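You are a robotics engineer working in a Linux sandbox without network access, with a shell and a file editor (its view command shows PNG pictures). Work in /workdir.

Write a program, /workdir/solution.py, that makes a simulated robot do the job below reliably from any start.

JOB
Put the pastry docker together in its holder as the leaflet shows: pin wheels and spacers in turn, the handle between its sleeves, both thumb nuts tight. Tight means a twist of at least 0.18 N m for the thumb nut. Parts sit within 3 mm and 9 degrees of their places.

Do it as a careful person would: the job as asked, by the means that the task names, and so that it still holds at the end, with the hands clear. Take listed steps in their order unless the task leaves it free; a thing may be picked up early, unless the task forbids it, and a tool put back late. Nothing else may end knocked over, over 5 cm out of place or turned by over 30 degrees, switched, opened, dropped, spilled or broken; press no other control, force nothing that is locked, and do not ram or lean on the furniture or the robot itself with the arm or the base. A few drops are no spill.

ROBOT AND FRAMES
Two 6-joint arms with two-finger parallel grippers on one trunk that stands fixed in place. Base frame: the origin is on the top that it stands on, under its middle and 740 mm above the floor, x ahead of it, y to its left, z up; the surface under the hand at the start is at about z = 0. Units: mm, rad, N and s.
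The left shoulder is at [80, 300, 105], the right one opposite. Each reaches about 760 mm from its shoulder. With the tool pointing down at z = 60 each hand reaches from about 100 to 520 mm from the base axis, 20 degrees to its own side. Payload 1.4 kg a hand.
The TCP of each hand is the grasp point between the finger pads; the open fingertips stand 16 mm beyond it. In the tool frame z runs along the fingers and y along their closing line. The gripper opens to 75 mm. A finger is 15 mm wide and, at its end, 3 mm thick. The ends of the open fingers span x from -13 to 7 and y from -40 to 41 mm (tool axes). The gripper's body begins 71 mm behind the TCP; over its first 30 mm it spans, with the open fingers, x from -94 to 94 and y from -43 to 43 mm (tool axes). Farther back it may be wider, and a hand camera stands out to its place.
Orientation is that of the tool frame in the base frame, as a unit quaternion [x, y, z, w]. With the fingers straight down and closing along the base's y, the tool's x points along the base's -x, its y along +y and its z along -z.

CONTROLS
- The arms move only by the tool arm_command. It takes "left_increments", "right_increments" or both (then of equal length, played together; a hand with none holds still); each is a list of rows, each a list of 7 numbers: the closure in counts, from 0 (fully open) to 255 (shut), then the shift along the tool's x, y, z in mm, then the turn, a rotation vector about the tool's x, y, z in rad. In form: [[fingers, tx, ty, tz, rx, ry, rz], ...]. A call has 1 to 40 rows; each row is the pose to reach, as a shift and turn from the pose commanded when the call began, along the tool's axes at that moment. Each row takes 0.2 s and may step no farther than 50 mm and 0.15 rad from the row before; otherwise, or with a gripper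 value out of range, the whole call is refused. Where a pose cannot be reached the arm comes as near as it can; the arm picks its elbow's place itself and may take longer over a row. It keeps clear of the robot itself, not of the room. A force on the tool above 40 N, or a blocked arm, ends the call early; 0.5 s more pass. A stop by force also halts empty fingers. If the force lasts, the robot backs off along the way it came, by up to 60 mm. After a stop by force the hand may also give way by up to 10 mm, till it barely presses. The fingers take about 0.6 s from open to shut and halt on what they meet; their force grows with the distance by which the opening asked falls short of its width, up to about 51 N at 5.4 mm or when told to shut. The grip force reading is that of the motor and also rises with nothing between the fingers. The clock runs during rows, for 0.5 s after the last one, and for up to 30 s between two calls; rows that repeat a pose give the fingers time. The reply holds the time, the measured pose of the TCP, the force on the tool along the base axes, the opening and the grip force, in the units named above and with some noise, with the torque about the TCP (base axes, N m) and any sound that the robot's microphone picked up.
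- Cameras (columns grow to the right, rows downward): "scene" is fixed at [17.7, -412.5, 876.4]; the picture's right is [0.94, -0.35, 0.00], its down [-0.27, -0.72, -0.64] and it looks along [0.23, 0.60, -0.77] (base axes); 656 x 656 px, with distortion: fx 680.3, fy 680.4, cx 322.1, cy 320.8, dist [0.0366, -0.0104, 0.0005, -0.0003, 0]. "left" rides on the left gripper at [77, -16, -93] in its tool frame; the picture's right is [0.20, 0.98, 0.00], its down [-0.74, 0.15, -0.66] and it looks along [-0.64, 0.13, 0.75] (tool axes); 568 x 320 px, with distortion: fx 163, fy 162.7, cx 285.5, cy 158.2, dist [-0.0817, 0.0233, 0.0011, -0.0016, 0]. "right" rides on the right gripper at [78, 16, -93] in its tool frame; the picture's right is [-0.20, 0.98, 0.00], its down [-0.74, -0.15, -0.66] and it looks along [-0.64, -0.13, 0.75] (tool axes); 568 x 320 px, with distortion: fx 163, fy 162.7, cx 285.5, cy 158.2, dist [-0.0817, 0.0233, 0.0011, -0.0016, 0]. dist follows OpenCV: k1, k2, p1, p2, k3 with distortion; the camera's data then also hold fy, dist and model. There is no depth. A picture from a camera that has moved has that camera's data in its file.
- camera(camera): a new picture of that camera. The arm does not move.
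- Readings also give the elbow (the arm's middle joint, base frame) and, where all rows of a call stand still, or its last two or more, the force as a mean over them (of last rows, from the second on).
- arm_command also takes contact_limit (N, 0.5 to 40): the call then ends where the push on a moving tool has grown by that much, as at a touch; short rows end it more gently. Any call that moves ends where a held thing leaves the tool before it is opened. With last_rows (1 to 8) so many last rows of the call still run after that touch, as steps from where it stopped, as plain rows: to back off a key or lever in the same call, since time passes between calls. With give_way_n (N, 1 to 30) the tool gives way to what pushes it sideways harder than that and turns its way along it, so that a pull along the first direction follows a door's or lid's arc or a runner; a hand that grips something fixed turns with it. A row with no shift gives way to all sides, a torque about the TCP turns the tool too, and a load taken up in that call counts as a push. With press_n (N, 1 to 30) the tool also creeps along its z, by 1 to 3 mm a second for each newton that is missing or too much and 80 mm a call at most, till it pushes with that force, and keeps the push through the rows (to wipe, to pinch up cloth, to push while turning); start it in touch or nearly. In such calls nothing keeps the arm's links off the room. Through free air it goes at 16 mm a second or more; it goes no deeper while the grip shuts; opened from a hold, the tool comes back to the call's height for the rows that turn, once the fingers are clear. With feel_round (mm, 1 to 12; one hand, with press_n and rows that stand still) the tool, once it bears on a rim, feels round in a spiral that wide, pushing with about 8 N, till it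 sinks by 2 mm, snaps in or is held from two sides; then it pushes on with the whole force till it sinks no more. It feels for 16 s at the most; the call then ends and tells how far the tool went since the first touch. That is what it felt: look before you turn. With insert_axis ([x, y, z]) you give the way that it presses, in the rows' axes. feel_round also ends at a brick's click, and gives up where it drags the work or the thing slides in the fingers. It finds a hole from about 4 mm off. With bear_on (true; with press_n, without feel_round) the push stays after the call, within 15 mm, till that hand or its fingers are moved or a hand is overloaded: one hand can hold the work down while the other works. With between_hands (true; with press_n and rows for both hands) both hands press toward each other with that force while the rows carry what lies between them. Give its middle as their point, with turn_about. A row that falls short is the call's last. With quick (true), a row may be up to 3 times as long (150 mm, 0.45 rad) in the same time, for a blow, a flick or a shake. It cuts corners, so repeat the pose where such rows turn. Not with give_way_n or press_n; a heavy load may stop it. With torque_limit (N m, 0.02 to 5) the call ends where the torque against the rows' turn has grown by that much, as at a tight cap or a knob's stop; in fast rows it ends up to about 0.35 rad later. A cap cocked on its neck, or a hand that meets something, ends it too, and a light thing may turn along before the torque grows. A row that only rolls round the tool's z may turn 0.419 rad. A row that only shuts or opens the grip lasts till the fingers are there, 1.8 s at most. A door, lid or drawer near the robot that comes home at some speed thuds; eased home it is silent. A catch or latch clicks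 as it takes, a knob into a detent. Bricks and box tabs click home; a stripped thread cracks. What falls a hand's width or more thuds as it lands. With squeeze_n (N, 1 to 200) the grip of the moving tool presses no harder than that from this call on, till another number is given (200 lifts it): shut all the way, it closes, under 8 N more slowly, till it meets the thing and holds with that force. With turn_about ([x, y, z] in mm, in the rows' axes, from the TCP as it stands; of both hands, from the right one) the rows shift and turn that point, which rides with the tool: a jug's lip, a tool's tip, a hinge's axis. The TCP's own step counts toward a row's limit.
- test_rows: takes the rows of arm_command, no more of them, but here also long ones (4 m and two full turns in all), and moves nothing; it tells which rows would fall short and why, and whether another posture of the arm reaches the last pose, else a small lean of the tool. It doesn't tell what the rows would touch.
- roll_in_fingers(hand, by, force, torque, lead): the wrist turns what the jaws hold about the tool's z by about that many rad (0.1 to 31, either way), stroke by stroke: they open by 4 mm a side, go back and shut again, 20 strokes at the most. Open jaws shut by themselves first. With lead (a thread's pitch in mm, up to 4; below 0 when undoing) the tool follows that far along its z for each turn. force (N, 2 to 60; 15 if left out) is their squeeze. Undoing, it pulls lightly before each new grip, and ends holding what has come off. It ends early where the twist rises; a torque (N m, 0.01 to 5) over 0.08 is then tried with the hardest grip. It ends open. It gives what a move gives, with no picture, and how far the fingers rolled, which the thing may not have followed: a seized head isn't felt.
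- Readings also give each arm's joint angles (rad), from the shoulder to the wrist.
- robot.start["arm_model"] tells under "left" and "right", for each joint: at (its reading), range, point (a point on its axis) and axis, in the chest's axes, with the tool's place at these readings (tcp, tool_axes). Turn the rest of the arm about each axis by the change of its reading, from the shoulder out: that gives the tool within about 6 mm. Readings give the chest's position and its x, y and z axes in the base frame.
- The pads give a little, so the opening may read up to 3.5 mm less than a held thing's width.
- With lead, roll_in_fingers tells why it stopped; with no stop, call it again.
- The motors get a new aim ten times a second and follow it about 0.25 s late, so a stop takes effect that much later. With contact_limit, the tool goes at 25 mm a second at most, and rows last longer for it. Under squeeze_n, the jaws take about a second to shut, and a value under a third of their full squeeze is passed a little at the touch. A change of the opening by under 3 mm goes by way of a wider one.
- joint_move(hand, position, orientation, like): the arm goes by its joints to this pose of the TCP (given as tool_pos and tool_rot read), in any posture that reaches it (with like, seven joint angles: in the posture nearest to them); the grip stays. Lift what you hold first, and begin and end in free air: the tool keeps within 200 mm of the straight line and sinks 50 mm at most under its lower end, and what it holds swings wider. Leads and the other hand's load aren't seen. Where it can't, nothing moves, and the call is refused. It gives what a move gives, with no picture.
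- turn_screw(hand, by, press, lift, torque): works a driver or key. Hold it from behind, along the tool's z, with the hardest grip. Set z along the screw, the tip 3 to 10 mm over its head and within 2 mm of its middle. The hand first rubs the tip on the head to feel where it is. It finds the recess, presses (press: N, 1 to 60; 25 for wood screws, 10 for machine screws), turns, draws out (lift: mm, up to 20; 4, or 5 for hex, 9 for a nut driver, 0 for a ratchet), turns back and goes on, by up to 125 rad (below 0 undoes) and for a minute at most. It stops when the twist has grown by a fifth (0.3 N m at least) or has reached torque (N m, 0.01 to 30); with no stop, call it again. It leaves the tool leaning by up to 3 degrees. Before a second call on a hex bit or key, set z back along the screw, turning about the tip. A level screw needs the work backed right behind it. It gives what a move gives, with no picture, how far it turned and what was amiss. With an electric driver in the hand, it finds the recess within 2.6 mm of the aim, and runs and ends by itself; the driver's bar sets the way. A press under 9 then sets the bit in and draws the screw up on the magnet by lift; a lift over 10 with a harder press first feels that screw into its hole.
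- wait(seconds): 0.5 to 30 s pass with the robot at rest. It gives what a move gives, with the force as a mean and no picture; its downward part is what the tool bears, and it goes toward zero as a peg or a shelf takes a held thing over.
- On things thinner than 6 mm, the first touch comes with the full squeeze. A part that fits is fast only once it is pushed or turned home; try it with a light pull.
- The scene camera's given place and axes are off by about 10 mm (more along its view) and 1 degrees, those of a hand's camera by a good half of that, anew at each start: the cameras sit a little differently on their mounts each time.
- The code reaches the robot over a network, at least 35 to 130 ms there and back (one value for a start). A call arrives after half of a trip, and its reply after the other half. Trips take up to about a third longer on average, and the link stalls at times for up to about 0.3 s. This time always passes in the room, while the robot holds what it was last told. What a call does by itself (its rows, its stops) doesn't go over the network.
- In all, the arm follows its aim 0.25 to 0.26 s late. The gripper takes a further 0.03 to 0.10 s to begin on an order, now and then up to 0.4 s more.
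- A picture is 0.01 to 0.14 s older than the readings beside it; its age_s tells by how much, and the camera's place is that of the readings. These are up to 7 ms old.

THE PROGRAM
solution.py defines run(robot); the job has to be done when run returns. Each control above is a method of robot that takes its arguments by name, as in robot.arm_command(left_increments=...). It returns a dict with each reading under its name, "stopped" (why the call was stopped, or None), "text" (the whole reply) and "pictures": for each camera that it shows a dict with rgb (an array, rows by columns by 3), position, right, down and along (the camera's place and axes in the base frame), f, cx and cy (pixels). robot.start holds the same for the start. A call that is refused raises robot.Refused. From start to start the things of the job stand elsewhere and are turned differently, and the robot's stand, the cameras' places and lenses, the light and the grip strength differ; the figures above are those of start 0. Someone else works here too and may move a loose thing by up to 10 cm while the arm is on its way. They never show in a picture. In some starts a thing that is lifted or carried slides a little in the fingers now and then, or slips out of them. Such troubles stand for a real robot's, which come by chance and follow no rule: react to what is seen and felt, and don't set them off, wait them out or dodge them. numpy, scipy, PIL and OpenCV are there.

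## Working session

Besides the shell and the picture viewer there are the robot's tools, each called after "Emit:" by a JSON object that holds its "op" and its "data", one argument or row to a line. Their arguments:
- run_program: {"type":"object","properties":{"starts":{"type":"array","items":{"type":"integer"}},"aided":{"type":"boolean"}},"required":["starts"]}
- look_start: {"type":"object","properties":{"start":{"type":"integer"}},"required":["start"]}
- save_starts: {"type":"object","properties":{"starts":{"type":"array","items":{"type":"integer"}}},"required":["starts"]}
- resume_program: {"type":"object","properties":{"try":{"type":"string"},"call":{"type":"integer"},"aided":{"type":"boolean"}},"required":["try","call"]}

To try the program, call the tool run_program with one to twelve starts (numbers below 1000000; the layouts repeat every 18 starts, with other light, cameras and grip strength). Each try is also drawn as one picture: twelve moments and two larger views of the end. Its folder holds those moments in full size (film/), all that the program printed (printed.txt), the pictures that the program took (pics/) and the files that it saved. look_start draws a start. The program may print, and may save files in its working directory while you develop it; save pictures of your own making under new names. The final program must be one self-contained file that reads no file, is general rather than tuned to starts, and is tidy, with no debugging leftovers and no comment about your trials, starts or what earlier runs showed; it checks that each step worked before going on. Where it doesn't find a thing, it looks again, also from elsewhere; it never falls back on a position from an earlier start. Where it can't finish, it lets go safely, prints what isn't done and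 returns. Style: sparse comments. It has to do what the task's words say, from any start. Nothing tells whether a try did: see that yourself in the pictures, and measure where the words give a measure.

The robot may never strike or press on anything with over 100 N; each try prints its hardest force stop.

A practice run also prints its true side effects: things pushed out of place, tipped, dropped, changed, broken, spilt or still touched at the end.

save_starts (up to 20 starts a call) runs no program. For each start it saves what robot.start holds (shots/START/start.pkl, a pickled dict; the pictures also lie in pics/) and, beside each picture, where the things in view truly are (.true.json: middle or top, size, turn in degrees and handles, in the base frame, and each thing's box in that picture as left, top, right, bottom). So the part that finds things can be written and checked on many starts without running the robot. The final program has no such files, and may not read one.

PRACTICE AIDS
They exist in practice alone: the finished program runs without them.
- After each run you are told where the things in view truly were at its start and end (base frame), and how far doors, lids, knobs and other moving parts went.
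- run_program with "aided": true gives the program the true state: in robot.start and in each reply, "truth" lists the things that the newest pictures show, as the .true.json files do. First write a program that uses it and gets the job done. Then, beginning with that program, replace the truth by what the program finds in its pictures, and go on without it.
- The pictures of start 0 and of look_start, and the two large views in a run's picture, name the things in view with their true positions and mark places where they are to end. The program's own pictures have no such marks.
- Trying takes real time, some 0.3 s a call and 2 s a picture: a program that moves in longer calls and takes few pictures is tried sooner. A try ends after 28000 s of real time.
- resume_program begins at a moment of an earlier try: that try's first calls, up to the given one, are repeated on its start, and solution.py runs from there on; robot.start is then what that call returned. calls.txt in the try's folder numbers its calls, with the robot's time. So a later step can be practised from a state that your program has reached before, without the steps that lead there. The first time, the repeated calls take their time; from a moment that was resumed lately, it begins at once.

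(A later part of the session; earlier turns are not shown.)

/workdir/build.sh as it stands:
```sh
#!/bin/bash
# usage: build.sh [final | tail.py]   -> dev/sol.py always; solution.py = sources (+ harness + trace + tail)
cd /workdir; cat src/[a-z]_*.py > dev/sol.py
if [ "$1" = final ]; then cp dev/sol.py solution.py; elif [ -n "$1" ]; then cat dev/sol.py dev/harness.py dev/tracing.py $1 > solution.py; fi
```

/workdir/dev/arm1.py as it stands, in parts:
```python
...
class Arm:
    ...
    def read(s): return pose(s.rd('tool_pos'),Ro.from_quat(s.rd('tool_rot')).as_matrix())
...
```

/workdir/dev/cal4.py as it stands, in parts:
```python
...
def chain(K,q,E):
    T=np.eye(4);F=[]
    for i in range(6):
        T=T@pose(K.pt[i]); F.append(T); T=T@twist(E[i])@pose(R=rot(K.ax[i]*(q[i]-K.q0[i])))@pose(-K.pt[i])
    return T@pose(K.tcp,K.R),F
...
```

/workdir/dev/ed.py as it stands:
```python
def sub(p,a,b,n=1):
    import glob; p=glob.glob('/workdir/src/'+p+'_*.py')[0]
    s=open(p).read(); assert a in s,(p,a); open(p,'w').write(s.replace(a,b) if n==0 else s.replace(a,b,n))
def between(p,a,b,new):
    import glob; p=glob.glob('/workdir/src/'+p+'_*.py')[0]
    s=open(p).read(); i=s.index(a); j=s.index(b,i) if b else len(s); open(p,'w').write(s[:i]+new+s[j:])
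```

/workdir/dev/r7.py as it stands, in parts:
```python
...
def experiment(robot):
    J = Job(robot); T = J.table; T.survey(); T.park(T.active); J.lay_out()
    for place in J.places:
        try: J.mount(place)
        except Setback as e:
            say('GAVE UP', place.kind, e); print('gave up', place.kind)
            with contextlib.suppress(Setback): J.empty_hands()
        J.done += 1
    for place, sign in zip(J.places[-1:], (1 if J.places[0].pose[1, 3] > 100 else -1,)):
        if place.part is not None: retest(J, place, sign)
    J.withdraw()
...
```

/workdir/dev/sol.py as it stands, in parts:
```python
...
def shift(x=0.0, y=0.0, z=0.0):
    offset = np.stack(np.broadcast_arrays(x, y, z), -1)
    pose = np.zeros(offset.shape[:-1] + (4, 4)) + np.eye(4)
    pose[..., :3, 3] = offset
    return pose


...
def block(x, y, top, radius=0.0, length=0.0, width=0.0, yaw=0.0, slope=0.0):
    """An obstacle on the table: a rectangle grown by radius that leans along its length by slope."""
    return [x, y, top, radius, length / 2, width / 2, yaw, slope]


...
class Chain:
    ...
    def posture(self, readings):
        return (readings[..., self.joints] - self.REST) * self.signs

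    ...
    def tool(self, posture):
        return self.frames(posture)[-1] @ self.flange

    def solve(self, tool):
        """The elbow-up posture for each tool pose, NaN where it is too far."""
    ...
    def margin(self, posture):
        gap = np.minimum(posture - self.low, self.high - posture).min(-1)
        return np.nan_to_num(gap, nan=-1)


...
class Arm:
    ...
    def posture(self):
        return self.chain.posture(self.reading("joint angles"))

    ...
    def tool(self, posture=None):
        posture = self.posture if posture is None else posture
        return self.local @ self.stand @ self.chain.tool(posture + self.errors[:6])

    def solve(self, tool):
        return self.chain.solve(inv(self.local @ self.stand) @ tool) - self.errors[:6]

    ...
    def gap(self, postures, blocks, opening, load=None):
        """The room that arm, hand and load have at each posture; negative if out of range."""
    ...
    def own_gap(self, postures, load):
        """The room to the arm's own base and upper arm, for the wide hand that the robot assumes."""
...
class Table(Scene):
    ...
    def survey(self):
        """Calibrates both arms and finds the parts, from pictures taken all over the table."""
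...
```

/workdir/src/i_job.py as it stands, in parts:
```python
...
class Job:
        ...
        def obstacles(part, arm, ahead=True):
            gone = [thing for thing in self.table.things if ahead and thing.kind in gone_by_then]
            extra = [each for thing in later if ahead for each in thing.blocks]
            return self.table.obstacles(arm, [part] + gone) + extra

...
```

```bash
cd /workdir; sed -n 60,170p src/f_find.py; cat dev/show.sh; cat dev/r2.py
```

```text
        eye = apply(inv(face), view.pose[:3, 3]) - [0, 0, 11.7]
        pixels, seen = view.locate(apply(face, spots))
        if eye[Z] > 0.4 * norm(eye) and seen.all():
            middle, rim = np.split(np.log(view.sample(view.image, pixels[None])[0] + 20), 2)
            votes[turn % 2] += np.median(norm(middle - np.median(rim, 0), axis=1)) - 0.55
    return handle @ rolls[np.argmax(votes)] @ shift(z=-12)


def examine(kind, pose, views, others, spread=4.0, rise=0.05):
    """A thing of this kind fitted near the pose, with the support that the pictures give it."""
    found = Thing(kind, pose, None)
    views = best_views(views, found) if len(views) > 1 else views
    turn = {"wheel": 0.15, "nut": 0.2}.get(kind, 1e-3) if found.upright else 0.02 * spread
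    for phase in (0, 15 * DEG, 30 * DEG)[:(1 + 2 * (kind == "wheel")) * bool(views)]:
        thing = Thing(kind, pose @ spin(Z, phase), flat_play(pose, spread, turn, rise))
        thing.search(views, others)
        thing.support = thing.fit(views, others)
        found = max(found, thing, key=lambda each: each.support)
    if kind == "handle":
        found.pose = with_bore(found.pose, views)
    return found


class TopMap:
    """The tones of the table top as a set of pictures shows it."""

    def __init__(self, views, tall=()):
        self.views = views
        self.tones = np.zeros(MAP.shape[:2] + (4,), np.float32)
        total = np.full(MAP.shape[:2], 1e-4, np.float32)
        for view in views:
            pixels, seen = view.locate(MAP)
            clear = view.without([apply(inv(view.pose), thing.corners) for thing in tall])
            weight = seen * (view.pose[Z, 3] / norm(MAP - view.pose[:3, 3], axis=2)) ** 5
            weight *= view.sample(clear.astype(np.float32), pixels)
            self.tones += weight[..., None] * view.sample(view.tones(), pixels)
            total += weight
        self.tones /= total[..., None]
        self.well_seen = total > 0.015

    def leaflets(self):
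        """Blocks for the leaflets, which stand at the back and lean away."""
        taken = (self.tones.sum(2) > 0.55).astype(np.uint8)
        closed = cv2.morphologyEx(taken, cv2.MORPH_CLOSE, np.ones((11, 11)))
        wide = cv2.morphologyEx(closed, cv2.MORPH_OPEN, np.ones((3, 75)))
        blocks = []
        for patch in patches(taken & grown(wide, 4)):
            if patch[:, X].max() > 620 and len(patch) > 1500:
                foot = patch[patch[:, X] < patch[:, X].min() + 45]
                yaw = (block_round(foot)[6] + np.pi / 4) % (np.pi / 2) - np.pi / 4
                foot = apply(spin(Z, -yaw), foot)
                (near, right, _), (_, left, _) = foot.min(0), foot.max(0)
                middle = apply(spin(Z, yaw), [near + 156, (left + right) / 2, 0])
                blocks.append(block(*middle[:2], 300, 0, 300, left - right + 6, yaw, 0.25))
        return blocks

    def clutter(self, things, blocks):
        """Blocks for whatever else stands on the table."""
        taken = (self.tones.sum(2) > 0.45) & ~covered(things, 20) & clear_of(blocks, 45)
        taken = cv2.morphologyEx(taken.astype(np.uint8), cv2.MORPH_OPEN, np.ones((7, 7)))
        return [block_round(patch + [0, 0, 54]) for patch in patches(taken) if patch[:, X].max() > 130]

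    def proposals(self, kind, rest, allowed):
        """Poses at which the map has the kind's tone and form, the best first."""
        corners, tones = apply(rest, SHAPES[kind].corners), self.tones[..., TONES.get(kind, PALE)]
        size = int(norm(corners[:, :2], axis=1).max() / CELL) + 8
        yaws = np.arange(0, np.pi, 4 if kind in ROUND and rest[Z, Z] > 0.9 else 10 * DEG)
        scores = []
        for yaw in yaws:
            rim, shape = apply(spin(Z, yaw), corners)[:, :2] / CELL, (2 * size + 1,) * 2
            whole = footprint(rim + size, shape)
            core = footprint(rim * 0.65 + size, shape) if kind == "wheel" else whole
            around = grown(whole, 6) - grown(whole, 2)
            scores.append(cv2.filter2D(tones, -1, core / core.sum() - 1.3 * around / around.sum()))
        best, yaws = np.max(scores, 0), yaws[np.argmax(scores, 0)]
        peaks = np.argwhere((best == cv2.dilate(best, np.ones((9, 9)))) & (best > 0.15) & allowed)
        return [shift(*MAP[row, column, :2]) @ spin(Z, yaws[row, column])
                for row, column in sorted(peaks, key=lambda peak: -best[tuple(peak)])]

    def candidates(self, kind, count, allowed, things, fallen):
        found = []
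        for rest in RESTS[kind] if fallen else RESTS[kind][:kind != "frame"]:
            for spot in self.proposals(kind, rest, allowed)[:count + (8 if kind in ROUND else 3)]:
                turns = {"handle": (0, np.pi), "frame": (0, np.pi),
                         "holder": (np.pi * (spot[Y, X] > 0),)}.get(kind, (0,))
                found += [examine(kind, spot @ spin(Z, turn) @ rest, self.views, things) for turn in turns]
        for spot in self.proposals("board", shift(), allowed)[:3 * (kind == "frame")]:
            boards = [examine("laden board", spot @ spin(Z, turn * np.pi / 2), self.views, things, 6)
                      for turn in range(4)]
            board = max(boards, key=lambda each: each.support)
            frame = examine(kind, board.pose @ ON_BOARD, self.views, things, 1.5)
            frame.support = max(frame.support, (frame.support + board.support) / 2)
            found.append(frame)
        return found

    def find(self, kind, things, area, fallen=False):
        """Things of this kind that the pictures show beside the known ones, the clearest first."""
        missing = COUNTS[kind] - sum(thing.kind == kind for thing in things)
        allowed = area & self.well_seen & ~covered([thing for thing in things if thing.kind in COUNTS], 1)
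        found, taken = self.candidates(kind, missing, allowed, things, fallen), []
        for thing in sorted(found, key=lambda thing: -thing.support):
            alone = all(norm(thing.middle - other.middle) > 22 for other in taken)
            if alone and len(taken) < missing and thing.support > SEEN:
                thing.hold_at(thing.pose, flat_play(thing.pose, 10, 0.1))
                taken.append(thing)
        return taken
#!/bin/bash
# show.sh RUN START: a short trace
grep -v "  look\|  swing\|  approach\|survey\|picked\|lowered" /workdir/runs/$1_start$2/trace.txt | sed 's/ < .*//; s/ n[0-9]* rz.*//; s/ [0-9]*s\] */] /; s/  */ /g' | cut -c1-${3:-100}
_run = run; _ji = Job.__init__
def _j(s, robot): _ji(s, robot); JOB.append(s)
Job.__init__ = _j
@logged
def run(robot):
    try: _run(robot)
    except Exception: traceback.print_exc(file=sys.stdout)
    finally: finish(robot)
```

```bash
cd /workdir; ./build.sh dev/r7.py; cd dev; (timeout 500 python3 dry.py 38.72 0.15 fall > /tmp/dry1.txt 2>&1; cp /tmp/trace.txt /tmp/trace1.txt); tail -30 /tmp/dry1.txt | cut -c1-200; grep -v "  look\|  swing\|  approach\|survey\|lowered" /tmp/trace1.txt | tail -40 | cut -c1-200
```

```text
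STOP no free way
Traceback (most recent call last):
  File "/workdir/dev/dry.py", line 51, in <module>
    J.withdraw(); print(run,'done',J.done,G['now'](J),'%.0fs'%(time.time()-t)); print('\n'.join(l[:100] for l in G['OUT'] if 'SETBACK' in l))
    ~~~~~~~~~~^^
  File "/workdir/dev/sol.py", line 2063, in withdraw
    self.table.park(self.table.active)
    ~~~~~~~~~~~~~~~^^^^^^^^^^^^^^^^^^^
  File "/workdir/dev/sol.py", line 1223, in park
    self.go(arm, free[0])
    ~~~~~~~^^^^^^^^^^^^^^
  File "/workdir/dev/sol.py", line 1211, in go
    arm.travel(posture, self.obstacles(arm) + [block(0, 0, self.floor, 0, 3000, 3000)], opening)
    ~~~~~~~~~~^^^^^^^^^^^^^^^^^^^^^^^^^^^^^^^^^^^^^^^^^^^^^^^^^^^^^^^^^^^^^^^^^^^^^^^^^^^^^^^^^^
  File "/workdir/dev/sol.py", line 363, in travel
    for corner in self.route(goal, blocks, max(self.opening, opening or 0)):
                  ~~~~~~~~~~^^^^^^^^^^^^^^^^^^^^^^^^^^^^^^^^^^^^^^^^^^^^^^^
  File "/workdir/dev/sol.py", line 341, in route
    raise Setback("no free way")
sol.Setback: no free way
[29 295s] pick frame [170.2 -90.2  10.2] right tilt 17
[33 302s]   refind frame True 0.00 [0. 0. 0.]
[38 307s]   picked w10.0
[38 307s] hold_out [260. -30.  55.]
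[41 311s] pick frame [260. -30. 119.] left tilt 28
[44 316s]   refind frame True 1.00 [0. 0. 0.]
[50 322s] SETBACK no free way < route<travel<go<park<hand_over<pick<fetch<advance<mount<work<<module>
[50 322s]   picked w10.0
[55 328s]   sink 18.0 -> 0.0 (aim 0.5) (6,) [-0.  0.] n1 rz 139.6 F [-2.3  2.7 -0.7] w10.0
[56 328s]   enter frame
[59 330s]   confirm frame 0.90
[59 330s] === step 1 wheel
[60 333s] SETBACK no free way < route<travel<go<park<fetch<advance<mount<work<<module>
[60 333s] pick wheel [303.1 347.7   7. ] left tilt 24
[60 333s] SETBACK no free way < route<travel<go<park<go<pick<fetch<advance<mount<work<<module>
[60 333s] pick wheel [303.1 347.7   7. ] left tilt 24
[60 333s] SETBACK no free way < route<travel<go<park<go<pick<fetch<advance<mount<work<<module>
[60 333s] pick wheel [303.1 347.7   7. ] left tilt 24
[60 333s] SETBACK no free way < route<travel<go<park<go<pick<fetch<advance<mount<work<<module>
[60 333s] pick wheel [303.1 347.7   7. ] left tilt 24
[60 333s] SETBACK no free way < route<travel<go<park<go<pick<fetch<advance<mount<work<<module>
[60 333s] pick wheel [303.1 347.7   7. ] left tilt 24
[60 333s] SETBACK no free way < route<travel<go<park<go<pick<fetch<advance<mount<work<<module>
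[60 333s] pick wheel [303.1 347.7   7. ] left tilt 24
[60 333s] SETBACK no free way < route<travel<go<park<go<pick<fetch<advance<mount<work<<module>
[60 333s] pick wheel [303.1 347.7   7. ] left tilt 24
[60 333s] SETBACK no free way < route<travel<go<park<go<pick<fetch<advance<mount<work<<module>
[60 333s] pick wheel [303.1 347.7   7. ] left tilt 24
[60 333s] SETBACK no free way < route<travel<go<park<go<pick<fetch<advance<mount<work<<module>
[60 333s] pick wheel [303.1 347.7   7. ] left tilt 24
[60 333s] SETBACK no free way < route<travel<go<park<go<pick<fetch<advance<mount<work<<module>
[60 333s] pick wheel [303.1 347.7   7. ] left tilt 24
[60 333s] SETBACK no free way < route<travel<go<park<go<pick<fetch<advance<mount<work<<module>
[60 333s] pick wheel [303.1 347.7   7. ] left tilt 24
[60 333s] SETBACK no free way < route<travel<go<park<go<pick<fetch<advance<mount<work<<module>
[60 333s] pick wheel [303.1 347.7   7. ] left tilt 24
[60 333s] SETBACK no free way < route<travel<go<park<go<pick<fetch<advance<mount<work<<module>
[60 333s] pick wheel [303.1 347.7   7. ] left tilt 24
[60 333s] SETBACK no free way < route<travel<go<park<go<pick<fetch<advance<mount<work<<module>
[60 333s] SETBACK no free way < route<travel<go<park<withdraw<<module>
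```

```bash
cd /workdir; cat src/b_arm.py
```

```text
# The arms

class Chain:
    """An arm's kinematics. A posture is six joint angles, zero with the tool straight down."""

    AXES = (Z, Y, Y, Y, X, Z)
    REST = np.array([0, 0, 1, 1, 1, 0]) * np.pi / 2

    def __init__(self, model, chest):
        joints = np.flatnonzero(norm(model["axis"], axis=1))
        moved, points, signs = shift(*chest), [], []
        for joint, rest, rest_axis in zip(joints, self.REST, self.AXES):
            point, axis = np.array(model["point"][joint]), np.array(model["axis"][joint])
            points.append(apply(moved, point))
            signs.append(np.sign(moved[rest_axis, :3] @ axis))
            turn = twist(np.r_[0, 0, 0, axis * (rest - model["at"][joint])])
            moved = moved @ shift(*point) @ turn @ shift(*-point)
        points[4] = points[5] = np.array([points[5][X], points[5][Y], points[4][Z]])
        self.base = points[0]
        self.links = np.diff(points, axis=0, prepend=0)
        self.links[1:, Y] = 0
        self.flange = shift(*(apply(moved, model["tcp"]) - points[5])) @ DOWN
        self.joints, self.signs = joints, np.array(signs)
        self.low, self.high = np.sort(self.posture(np.transpose(model["range"])), 0)

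    def posture(self, readings):
        return (readings[..., self.joints] - self.REST) * self.signs

    def frames(self, posture):
        frame, frames = np.eye(4), []
        for joint, axis in enumerate(self.AXES):
            frame = frame @ shift(*self.links[joint]) @ spin(axis, posture[..., joint])
            frames.append(frame)
        return frames

    def tool(self, posture):
        return self.frames(posture)[-1] @ self.flange

    def solve(self, tool):
        """The elbow-up posture for each tool pose, NaN where it is too far."""
        wrist = tool @ inv(self.flange)
        x, y, z = np.moveaxis(wrist[..., :3, 3] - self.base, -1, 0)
        swing = np.arctan2(y, x)
        turn = spin(Z, -swing) @ wrist
        pitch = np.arctan2(turn[..., 0, 2], turn[..., 2, 2])
        lean = -np.arcsin(np.clip(turn[..., 1, 2], -1, 1))
        roll = np.arctan2(turn[..., 1, 0], turn[..., 1, 1])
        rise, upper, fore, drop = self.links[1:5, Z] + 1j * self.links[1:5, X]
        span = z + 1j * np.hypot(x, y) - rise - drop * np.exp(1j * pitch)
        cosine = (abs(span) ** 2 - abs(upper) ** 2 - abs(fore) ** 2) / (2 * abs(upper * fore))
        elbow = np.arccos(np.where(abs(cosine) < 1, cosine, np.nan)) - np.angle(fore / upper)
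        shoulder = np.angle(span) - np.angle(upper + fore * np.exp(1j * elbow))
        return np.stack([swing, shoulder, elbow, pitch - shoulder - elbow, lean, roll], -1)

    def stance(self, swing, reach, height, tilt, lean=0, roll=0):
        """The posture with the wrist at this place about the base; angles in degrees."""
        wrist = shift(*self.base[:2]) @ spin(Z, swing * DEG) @ shift(reach, 0, height)
        turn = spin(Y, -tilt * DEG) @ spin(X, lean * DEG) @ spin(Z, roll * DEG)
        return self.solve(wrist @ turn @ self.flange)

    def margin(self, posture):
        gap = np.minimum(posture - self.low, self.high - posture).min(-1)
        return np.nan_to_num(gap, nan=-1)


def hand_balls(opening, camera):
    """Balls (x, y, z, radius) in the tool frame that fill the fingers, the palm and the camera."""
    balls = []
    for z, radius, back in ((13.5, 2, 3), (5, 2.5, -4), (-5, 3.2, -13), (-16, 5, -22),
                            (-29, 7.5, -33), (-43, 10, -50), (-57, 13, -74)):
        for x in np.linspace(back, 7 - radius, int((7 - back) / (5 + radius)) + 1):
            balls += [[x, side * (opening / 2 + radius), z, radius] for side in (-1, 1)]
    balls += [[x, y, -75, 11] for x, y in grid(np.linspace(-84, -4, 6), range(-34, 35, 17)).T]
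    balls += [[-44, 0, z, 32] for z in (-105, -140)]
    balls += [[*point, 9] for point in np.linspace([0, 0, -112], camera, 5)[:-1]]
    return np.array(balls + [[*(camera + [5, 0, -6]), 21]])


class Link:
    """The robot and its newest readings."""

    def __init__(self, robot):
        self.robot, self.reply = robot, robot.start

    def call(self, control, **arguments):
        try:
            reply = getattr(self.robot, control)(**arguments)
        except self.robot.Refused as refusal:
            raise Setback(f"{control} was refused: {refusal}") from refusal
        if control not in ("camera", "test_rows"):
            self.reply = reply
        return reply


class Arm:
    """Moves one arm in true coordinates, by way of its calibration."""

    def __init__(self, link, side):
        self.link, self.side = link, side
        model = link.reply["arm_model"][side]
        self.chain = Chain(model, link.reply["chest position"])
        self.outward = np.sign(self.chain.base[Y])
        start = self.chain.tool(self.chain.posture(np.array(model["at"])))
        self.drawn_mount = inv(start) @ camera_pose(link.reply["pictures"][side])
        self.errors = np.zeros(17)
        self.local = np.eye(4)
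        self.closure = 0
        self.load, self.load_width = None, 0
        self.rest = self.posture
        self.failures = []

    def reading(self, name):
        return np.array(self.link.reply[f"{self.side}_{name}"])

    @property
    def posture(self):
        return self.chain.posture(self.reading("joint angles"))

    @property
    def read_pose(self):
        return self.chain.tool(self.posture)

    @property
    def height(self):
        """The tool's height by the joints alone, which new pictures do not shift."""
        return (inv(self.local) @ self.tool())[Z, 3]

    @property
    def opening(self):
        return float(self.reading("grip_width"))

    @property
    def holds(self):
        return self.opening > self.load_width - 5

    @property
    def mount(self):
        return self.drawn_mount @ twist(self.errors[11:])

    @property
    def stand(self):
        base = shift(*self.chain.base)
        return base @ twist(np.r_[self.errors[6:11], 0]) @ inv(base)

    def tool(self, posture=None):
        posture = self.posture if posture is None else posture
        return self.local @ self.stand @ self.chain.tool(posture + self.errors[:6])

    def solve(self, tool):
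        return self.chain.solve(inv(self.local @ self.stand) @ tool) - self.errors[:6]

    def camera(self, posture):
        """The camera's pose, and how each calibration error moves it, in its own axes."""
        stand = self.stand
        frames = [stand @ frame for frame in self.chain.frames(posture + self.errors[:6])]
        pose = frames[-1] @ self.chain.flange @ self.mount
        back = inv(pose)
        joints = [adjoint(back @ frame)[:, 3 + axis] for frame, axis in zip(frames, Chain.AXES)]
        footing = adjoint(back @ stand @ shift(*self.chain.base))[:, :5]
        return pose, np.hstack([np.transpose(joints), footing, np.eye(6)])

    def gap(self, postures, blocks, opening, load=None):
        """The room that arm, hand and load have at each posture; negative if out of range."""
        usable = self.chain.margin(postures) > 0.02
        gaps = np.full(usable.shape, -50.0)
        frames = self.chain.frames(postures[usable] + self.errors[:6])
        frames = [self.local @ self.stand @ frame for frame in frames]
        tools = frames[5] @ self.chain.flange
        hand = hand_balls(opening, self.drawn_mount[:3, 3])
        hand = hand if load is None else np.vstack([hand, load])
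        fore = apply(frames[2], np.outer(np.linspace(0, 1, 6), self.chain.links[3]))
        wrist = apply(frames[4], [[0, 0, 0], [55, 0, 0]])
        gaps[usable] = np.min([clearance(apply(tools, hand[:, :3]), hand[:, 3], blocks),
                               clearance(np.hstack([fore, wrist]), 42, blocks),
                               self.own_gap(postures[usable], load) + 5], 0)
        return gaps

    def own_gap(self, postures, load):
        """The room to the arm's own base and upper arm, for the wide hand that the robot assumes."""
        side = np.vstack([np.linspace([2, 40, 10, 11], [1, 57, -58, 15], 5),
                          np.linspace([-28, 54, -56, 18], [-85, 49, -53, 23], 3)])
        camera = [*(self.drawn_mount[:3, 3] * 1.17), 20]
        hand = np.vstack([side, side * [1, -1, 1, 1], camera, *([] if load is None else [load])])
        frames = self.chain.frames(postures)
        balls = apply(frames[5] @ self.chain.flange, hand[:, :3])
        x, y, z = np.moveaxis(apply(inv(frames[1] @ shift(-11) @ spin(Y, -0.146)), balls), -1, 0)
        upper = np.sqrt(x * x + y * y + (z - z.clip(-4, 204)) ** 2) - hand[:, 3] - 49
        base = block(*self.chain.base[:2], 57, 0, 59, 198)
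        return np.minimum(upper.min(-1, initial=60), clearance(balls, hand[:, 3], [base]))

    def blocks(self, posture):
        """The arm as an obstacle to the other."""
        joints = np.array([frame[:3, 3] for frame in self.chain.frames(posture)])
        tool = self.tool(posture)
        return ([block_round(joints[[0, 2]], 55), block_round(joints[2:], 55),
                 block_round(apply(tool, self.drawn_mount[None, :3, 3]), 27)]
                + [block_round(apply(tool, body)) for body in hand_bodies(30)])

    def steps(self, start, goal, length=35, angle=0.125):
        """Postures along the straight way in joint space, without the start."""
        tools = self.chain.tool(np.linspace(start, goal, 9))
        motion = untwist(inv(tools[:-1]) @ tools[1:]) * 8
        count = max(norm(motion[:, :3], axis=1).max() / length,
                    norm(motion[:, 3:], axis=1).max() / angle)
        return np.linspace(start, goal, int(count) + 2)[1:]

    def route(self, goal, blocks, opening):
        """Corner postures of a free way to the goal."""
        start = self.posture
        load = None if self.load is None else self.load.balls
        ends = np.clip([start, goal], self.chain.low + 0.03, self.chain.high - 0.03)
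        ends = self.gap(ends, blocks, opening, load)

        def free(one, other):
            way = self.steps(one, other, 9, 0.07)
            spare = [end - 1.5 + np.abs(way - posture).max(1) * 25
                     for end, posture in zip(ends, (start, goal))]
            return np.all(self.gap(way, blocks, opening, load) > np.minimum(14, np.min(spare, 0)))

        if free(start, goal):
            return [goal]
        random, heads, tails = np.random.default_rng(0), [], []
        for shares, back, spread in ((random.uniform(-0.1, 1.1, (600, 1)), -0.2, 1),
                                     (random.choice([0.05, 0.95], (600, 1)), -0.5, 1.2)):
            vias = random.normal(size=(600, 6)) * [0.25, 0.3, 0.3, 0.3, 0.25, 0.4] * spread
            vias += start + (goal - start) * shares + [0, back, 0, 0, 0, 0]
            vias = vias[self.gap(vias, blocks, opening, load) > 20]
            for via in sorted(vias, key=lambda via: norm(via - start) + norm(via - goal))[:120]:
                head, tail = free(start, via), free(via, goal)
                if head and tail:
                    return [via, goal]
                heads += [via] * int(head)
                tails += [via] * int(tail)
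            for head, tail in itertools.product(heads[-15:], tails[-15:]):
                if free(head, tail):
                    return [head, tail, goal]
        raise Setback("no free way")

    def rows(self, motions):
        rows = [[self.closure, *motion] for motion in np.asarray(motions, float).tolist()]
        return {f"{self.side}_increments": rows}

    def command(self, motions, **options):
        return self.link.call("arm_command", **self.rows(motions), **options)["stopped"]

    def motions(self, postures):
        if np.isnan(postures).any():
            raise Setback("out of reach")
        return untwist(inv(self.read_pose) @ self.chain.tool(np.array(postures)))

    def follow(self, postures, **options):
        for first in range(0, len(postures), 24):
            if stopped := self.command(self.motions(postures[first:first + 24]), **options):
                return stopped
        return None

    def travel(self, goal, blocks, opening=None):
        way = [self.posture]
        for corner in self.route(goal, blocks, max(self.opening, opening or 0)):
            way += [*self.steps(way[-1], corner), corner]
        if opening is not None:
            self.closure = closure(opening)
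        stopped = self.follow(way[1:])
        self.local = np.eye(4)
        if stopped:
            raise Setback(f"the arm was held up: {stopped}")
        if np.abs(self.posture - goal).max() > 0.12:
            self.failures.append(goal)
            raise Setback("the arm fell short")

    def line(self, goal, stride=16):
        """Postures along the tool's straight way to the goal."""
        start = self.tool()
        motion = untwist(inv(start) @ goal)
        count = int(max(norm(motion[:3]) / stride, norm(motion[3:]) / 0.1)) + 1
        shares = np.minimum(np.arange(1, count + 2) / count, 1)
        return self.solve(start @ twist(np.outer(shares, motion)))

    def reaches(self, goal):
        rows = self.rows(self.motions(self.line(goal)))
        return "fall short" not in self.link.call("test_rows", **rows)["text"]

    def slide(self, goal, stride=16, **options):
        if stopped := self.follow(self.line(goal, stride), **options):
            raise Setback(f"the hand was held up: {stopped}")

    def settle(self, goal, tolerance=0.5, tries=4):
        """Takes out what the soft joints leave of a move."""
        for _ in range(tries):
            miss = untwist(inv(self.tool()) @ goal)
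            if norm(miss[:3]) < tolerance and norm(miss[3:]) < 0.012:
                return
            if norm(miss[:3]) > 15 or norm(miss[3:]) > 0.14 or self.command([0.75 * miss]):
                self.failures.append(self.solve(goal))
                raise Setback("the hand did not get to its place")

    def swing(self, axis, home, angle, step=8 * DEG, **options):
        """Turns the hand about the axis's z till it is at this angle from the pose home."""
        now = untwist(self.tool() @ inv(home))[5]
        angles = np.linspace(now, angle, int(abs(angle - now) / step) + 2)[1:]
        return self.follow(self.solve(axis @ spin(Z, angles) @ inv(axis) @ home), **options)

    def set_fingers(self, opening, **options):
        self.closure = closure(opening)
        self.command(np.zeros((1, 6)), **options)

    def over(self, goal):
        return (self.tool() - goal)[Z, 3]

    @property
    def axes(self):
        """The room's axes as the rows have to name them."""
        moved = self.chain.tool(self.solve(shift(*np.eye(3) * -0.1) @ self.tool()))
        axes = (inv(self.read_pose) @ moved)[:, :3, 3] / -0.1
        return np.where(np.isnan(axes), self.tool()[:3, :3], axes)

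    @property
    def down(self):
        return (-self.axes[Z]).tolist()

    def sink(self, goal, height, force=4, wriggles=()):
        """Presses down till the tool is at this height over goal or stalls; gives its height."""
        wriggles = [0, *wriggles]
        while wriggles and (before := self.over(goal)) > height:
            count = 8 if wriggles[0] else int(np.clip((before - height) / 2.5 + 2, 4, 12))
            angles = np.arange(count) * np.pi / 3.5
            rows = np.column_stack([np.sin(angles), np.sin(2 * angles)]) @ self.axes[:2] * wriggles[0]
            stopped = self.command(np.pad(rows, ((0, 0), (0, 3))), press_n=force, insert_axis=self.down)
            if stopped:
                raise Setback(f"the press was stopped: {stopped}")
            if before - self.over(goal) < 1.2:
                wriggles.pop(0)
        return self.over(goal)


def closure(opening):
    return int(np.clip((75 - opening) * 3.4, 0, 255))


def camera_pose(picture):
    axes = np.transpose([picture["right"], picture["down"], picture["along"]])
    return twist(np.r_[picture["position"], Rotation.from_matrix(axes).as_rotvec()])
```

```bash
cd /workdir/dev; head -30 /tmp/trace1.txt | cut -c1-160; sed 's/^J.withdraw().*$//' dry.py > /tmp/dry2.py; cat >> /tmp/dry2.py <<'E'
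arm=T.active; print(arm.side, arm.posture, arm.chain.low, arm.chain.high, arm.chain.margin(arm.posture)); print(np.round(arm.tool(),2))
bl=T.obstacles(arm)+[block(0,0,0,0,3000,3000)]
print('gap',arm.gap(arm.posture[None],bl,arm.opening), 'own',arm.own_gap(arm.posture[None],None))
for b in bl:
    g=arm.gap(arm.posture[None],[b],arm.opening)[0]
    if g<25: print(np.round(b,1),g)
for dz in (0,5,10,20,40,60,100):
    q=arm.solve(shift(z=dz)@arm.tool()); print(dz,np.round(q,2),arm.gap(q[None],bl,arm.opening))
E
cp /tmp/dry2.py ./dry2.py; timeout 500 python3 dry2.py 38.72 0.15 fall 2>&1 | tail -70 | cut -c1-200
```

```text
[0 252s] === step 0 frame
[0 252s] pick frame [ 443.7 -128.7   24. ] right tilt 40
[4 262s]   look r[16, 26, -8, -17, 39, 89] fix [-0.  0.  0.] n0 
[4 262s]   refind frame True 0.67 [0. 0. 0.]
[9 267s]   picked w10.0
[10 272s] SETBACK the arm was held up: left the tool < travel<go<line_up<insert<fit_part<advance<mount<work<<module>
[12 273s]   enter frame
[15 274s]   look r[81, 39, -14, -35, -50, 105] fix [0. 0. 0.] n0 
[15 274s] SEARCH frame [286.4 173.1  86. ]
[15 274s] FOUND True frame [ 260.2 -135.    10.2] [ 0.  -1.  -0.1] 0.00
[15 274s] SETBACK the frame fell off < confirm<mount<work<<module>
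[16 275s] pick frame [ 260.2 -135.    10.2] right tilt 45
[20 282s]   look r[56, -15, 44, -56, -37, -47] fix [0. 0. 0.] n0 
[20 282s]   refind frame True 0.00 [0. 0. 0.]
[25 287s]   picked w10.0
[26 292s] SETBACK the arm was held up: left the tool < travel<go<line_up<insert<fit_part<advance<mount<work<<module>
[29 295s] SEARCH frame [293.8 117.7 105.6]
[29 295s] FOUND True frame [170.2 -90.2  10.2] [-0.   1.  -0.1] 0.00
[29 295s] pick frame [170.2 -90.2  10.2] right tilt 17
[33 302s]   look r[62, -12, 34, -15, -17, -107] fix [ 0. -0. -0.] n0 
[33 302s]   refind frame True 0.00 [0. 0. 0.]
[38 307s]   picked w10.0
[38 307s] hold_out [260. -30.  55.]
[41 311s]   look r[22, 34, 25, -12, 72, -44] fix [0. 0. 0.] n0 load frame 1.00 d[0. 0. 0.] [-0. -0. -0.] w10.0
[41 311s] pick frame [260. -30. 119.] left tilt 28
[44 316s]   look l[-54, 14, -26, -15, -2, -2] fix [-0.  0.  0.] n0 
[44 316s]   refind frame True 1.00 [0. 0. 0.]
[50 322s] SETBACK no free way < route<travel<go<park<hand_over<pick<fetch<advance<mount<work<<module>
[50 322s]   picked w10.0
[53 324s]   look l[-29, -20, 23, -27, 13, 27] fix [ 0. -0.  0.] n0 load frame 1.00 d[-0.  0. -0.] [-0.  0.  0.] w10.0
 [  0.2   0.5   0.8 -86.8]
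 [  1.   -0.   -0.2 112.6]
 [  0.    0.    0.    1. ]]
gap [-50.] own [60.]
[  0.   0. 900.  30.   0.   0.   0.   0.] -50.0
[ 0.  0. 70. 60.  0.  0.  0.  0.] -50.0
[1190.    0.  900.    0.  500. 1500.    0.    0.] -50.0
[ 38.4 262.7 401.7  55.   43.1   0.   -2.1   0. ] -50.0
[ 80.9 336.3 467.9  55.  128.1   0.    1.    0. ] -50.0
[103.  351.4 271.7  27.    0.    0.    0.    0. ] -50.0
[124.5 478.4 240.8   0.   45.7  16.    1.1   0. ] -50.0
[177.4 447.7 241.6   0.   45.4  16.    1.    0. ] -50.0
[148.7 460.7 314.5   0.   56.6  80.6   1.    0. ] -50.0
[   0. -920.  900.    0. 1500.  500.    0.    0.] -50.0
[   0.  1129.2  900.     0.  1500.   500.     0.     0. ] -50.0
[ 60. 300.  20.   0.  36. 100.   0.   0.] -50.0
[  60. -300.   20.    0.   36.  100.    0.    0.] -50.0
[ 653.5 -578.8  300.     0.   150.   144.2    0.     0.2] -50.0
[688.5 223.8 300.    0.  150.  221.8   0.    0.2] -50.0
[ 117.5 -626.2   62.     0.    57.5   93.7    0.     0. ] -50.0
[ 245.  -306.2   62.     0.    32.5   36.2    0.     0. ] -50.0
[ 252.8 -595.7   62.     0.    35.4  124.     0.     0. ] -50.0
[ 250.  -397.5   62.     0.    17.5   22.5    1.6    0. ] -50.0
[ 267.5 -638.8   62.     0.     8.8   17.5    1.6    0. ] -50.0
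[ 271.2 -588.8   62.     0.    11.2   21.2    1.6    0. ] -50.0
[ 355.  -396.2   62.     0.    38.8   32.5    1.6    0. ] -50.0
[ 351.2 -303.7   62.     0.    23.7   26.2    0.     0. ] -50.0
[ 386.2 -607.5   62.     0.    41.2  112.5    0.     0. ] -50.0
[ 418.8 -697.5   62.     0.    22.5   11.2    1.6    0. ] -50.0
[ 418.8 -620.    62.     0.     8.7   20.     0.     0. ] -50.0
[286.4 173.1  22.    0.   27.9  59.9   0.    0. ] -50.0
[286.4 173.1   2.    0.   10.   80.    0.    0. ] -50.0
[ 445.  -136.7    4.6    0.    54.    59.     0.3    0. ] -50.0
[ 456.6 -180.1   19.1    0.    50.     3.     0.3    0. ] -50.0
[433.5 -93.2  19.    0.   50.    3.    0.3   0. ] -50.0
[370.7 254.9  18.    0.   14.9  42.9   0.1   0. ] -50.0
[370.7 256.    4.5   0.   25.   38.    0.1   0. ] -50.0
[372.3 241.1  13.    0.   19.    3.    0.1   0. ] -50.0
[369.2 271.   13.    0.   19.    3.    0.1   0. ] -50.0
[208.1 303.8  14.   26.3   0.    0.    0.    0. ] -50.0
[376.3 456.8  14.   26.3   0.    0.    0.    0. ] -50.0
[303.1 347.7  14.   26.3   0.    0.    0.    0. ] -50.0
[192.8 420.5  14.   26.3   0.    0.    0.    0. ] -50.0
[197.2 503.7  14.   26.3   0.    0.    0.    0. ] -50.0
[435.8  78.2  12.   10.9   0.    0.    0.    0. ] -50.0
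[163.7  80.6  12.   10.9   0.    0.    0.    0. ] -50.0
[377.5 382.9  12.   10.9   0.    0.    0.    0. ] -50.0
[206.8 223.   12.   10.9   0.    0.    0.    0. ] -50.0
[362.2 107.6  48.   11.3   0.    0.    0.    0. ] -50.0
[388.5 166.   48.   11.3   0.    0.    0.    0. ] -50.0
[445.2 174.3  14.   12.8   0.    0.    0.    0. ] -50.0
[263.2  -1.6  24.6   0.   12.3  70.6   0.8   0. ] -50.0
[349.2  -1.5  14.   12.8   0.    0.    0.    0. ] -50.0
[286.4 173.1  27.    0.   14.9  42.9   0.    0. ] -50.0
[286.1 201.1 149.    0.    4.4   4.3   0.    0. ] -50.0
[286.6 145.1 149.    0.    4.9   4.9   0.    0. ] -50.0
[286.  201.1 165.    0.    2.7   2.7   0.    0. ] -50.0
[286.1 201.1  11.    0.    6.6   6.6   0.4   0. ] -50.0
[286.1 201.1  22.    0.    6.6   6.6   0.    0. ] -50.0
[286.6 145.1 165.    0.    2.7   2.7   0.    0. ] -50.0
[286.7 145.1  11.    0.    5.4   5.4   1.2   0. ] -50.0
[286.7 145.1  22.    0.    5.4   5.4   0.    0. ] -50.0
[   0.    0.    0.    0. 1500. 1500.    0.    0.] -50.0
0 [ 0.2  0.7  0.3  0.1  1.1 -0.5] [-50.]
5 [ 0.2  0.7  0.3  0.1  1.1 -0.5] [-50.]
10 [ 0.2  0.6  0.3  0.1  1.1 -0.5] [-50.]
20 [ 0.2  0.6  0.3  0.1  1.1 -0.5] [-50.]
40 [ 0.2  0.6  0.3  0.2  1.1 -0.5] [-50.]
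60 [ 0.2  0.5  0.3  0.3  1.1 -0.5] [-50.]
100 [ 0.2  0.5  0.2  0.4  1.1 -0.5] [-50.]
```

```bash
cd /workdir/dev; timeout 500 python3 dry2.py 38.72 0.15 fall 2>&1 | head -8 | cut -c1-300; grep -n "def clearance" -B2 -A22 ../src/a_geometry.py
```

```text
STOP no free way
right [ 0.2  0.7  0.3  0.1  1.1 -0.5] [-2.6 -1.5 -1.5 -3.1 -1.5 -2.1] [ 3.   2.1  1.5 -0.   1.5  2.1] -0.11189383370713224
[[ -0.1   0.8  -0.5 263.2]
 [  0.2   0.5   0.8 -86.8]
 [  1.   -0.   -0.2 112.6]
 [  0.    0.    0.    1. ]]
gap [-50.] own [60.]
[  0.   0. 900.  30.   0.   0.   0.   0.] -50.0
85-
86-
87:def clearance(balls, radii, blocks):
88-    """The least gap between each set of balls and the blocks."""
89-    gap = np.full(balls.shape[:-1], 60, np.float32)
90-    bx, by, bz = np.moveaxis(balls.astype(np.float32), -1, 0)
91-    ceiling = bz - radii - 60
92-    for x, y, top, radius, length, width, yaw, slope in blocks:
93-        near = ceiling < top
94-        dx, dy, z = bx[near] - x, by[near] - y, bz[near]
95-        along = np.abs(dx * np.cos(yaw) + dy * np.sin(yaw) - slope * z) - length
96-        across = np.abs(dy * np.cos(yaw) - dx * np.sin(yaw)) - width
97-        side = np.hypot(np.maximum(along, 0), np.maximum(across, 0))
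98-        side += np.minimum(np.maximum(along, across), 0) - radius
99-        distance = np.hypot(np.maximum(side, 0), np.maximum(z - top, 0))
100-        distance += np.minimum(np.maximum(side, z - top), 0)
101-        gap[near] = np.minimum(gap[near], distance - np.broadcast_to(radii, near.shape)[near])
102-    return gap.min(-1)
```

```bash
cd /workdir/dev; python3 - <<'E'
from ed import *
sub('b', '''        start = self.posture
        load = None if self.load is None else self.load.balls
        ends = np.clip([start, goal], self.chain.low + 0.03, self.chain.high - 0.03)
        ends = self.gap(ends, blocks, opening, load)
''', '''        load = None if self.load is None else self.load.balls
        in_range = np.clip([self.posture, goal], self.chain.low + 0.03, self.chain.high - 0.03)
        start, ends = in_range[0], self.gap(in_range, blocks, opening, load)
''')
E
cd ..; ./build.sh dev/r7.py; cd dev; (timeout 550 python3 dry.py 38.72 0.15 fall 2>&1 | cut -c1-110 | head -40) & (timeout 550 python3 dry.py 38.79 0.05 fall 2>&1 | cut -c1-110 | head -20); wait
```

```text
38.79 done 16 [543 829s] 9s
[105 258s] SETBACK the wheel slipped out < check_hold<release<fit_part<advance<mount<work<<module>
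[110 261s] SETBACK the wheel fell off < confirm<mount<work<<module>
[211 373s] SETBACK the arm was held up: left the tool < travel<go<line_up<insert<fit_part<advance<mo
[216 375s] SETBACK the sleeve fell off < confirm<mount<work<<module>
38.72 done 16 [616 1032s] 17s
[10 272s] SETBACK the arm was held up: left the tool < travel<go<line_up<insert<fit_part<advance<mou
[15 274s] SETBACK the frame fell off < confirm<mount<work<<module>
[26 292s] SETBACK the arm was held up: left the tool < travel<go<line_up<insert<fit_part<advance<mou
[69 344s] SETBACK the arm was held up: left the tool < travel<go<line_up<insert<fit_part<advance<mou
[74 347s] SETBACK the wheel fell off < confirm<mount<work<<module>
[102 378s] SETBACK the arm was held up: left the tool < travel<go<line_up<insert<fit_part<advance<mo
[107 381s] SETBACK the spacer fell off < confirm<mount<work<<module>
[153 430s] SETBACK the arm was held up: left the tool < travel<go<line_up<insert<fit_part<advance<mo
[158 433s] SETBACK the spacer fell off < confirm<mount<work<<module>
[168 445s] SETBACK the arm was held up: left the tool < travel<go<line_up<insert<fit_part<advance<mo
[173 447s] SETBACK the spacer fell off < confirm<mount<work<<module>
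[340 650s] SETBACK the sleeve slipped out < check_hold<release<fit_part<advance<mount<work<<module>
[345 653s] SETBACK the sleeve fell off < confirm<mount<work<<module>
```

```bash
cd /workdir; python3 - <<'E'
s=open('dev/r7.py').read()
s=s.replace("    J = Job(robot); T = J.table; T.survey()","    if int(robot.start['left_tool_pos'][2] * 10) % 3 == 0: DROPPED.update(range(9))\n    J = Job(robot); T = J.table; T.survey()")
open('dev/r7.py','w').write(s)
E
./build.sh dev/r7.py; python3 -c "import solution"; cp -r src src_041
```

```text
(no output)
```

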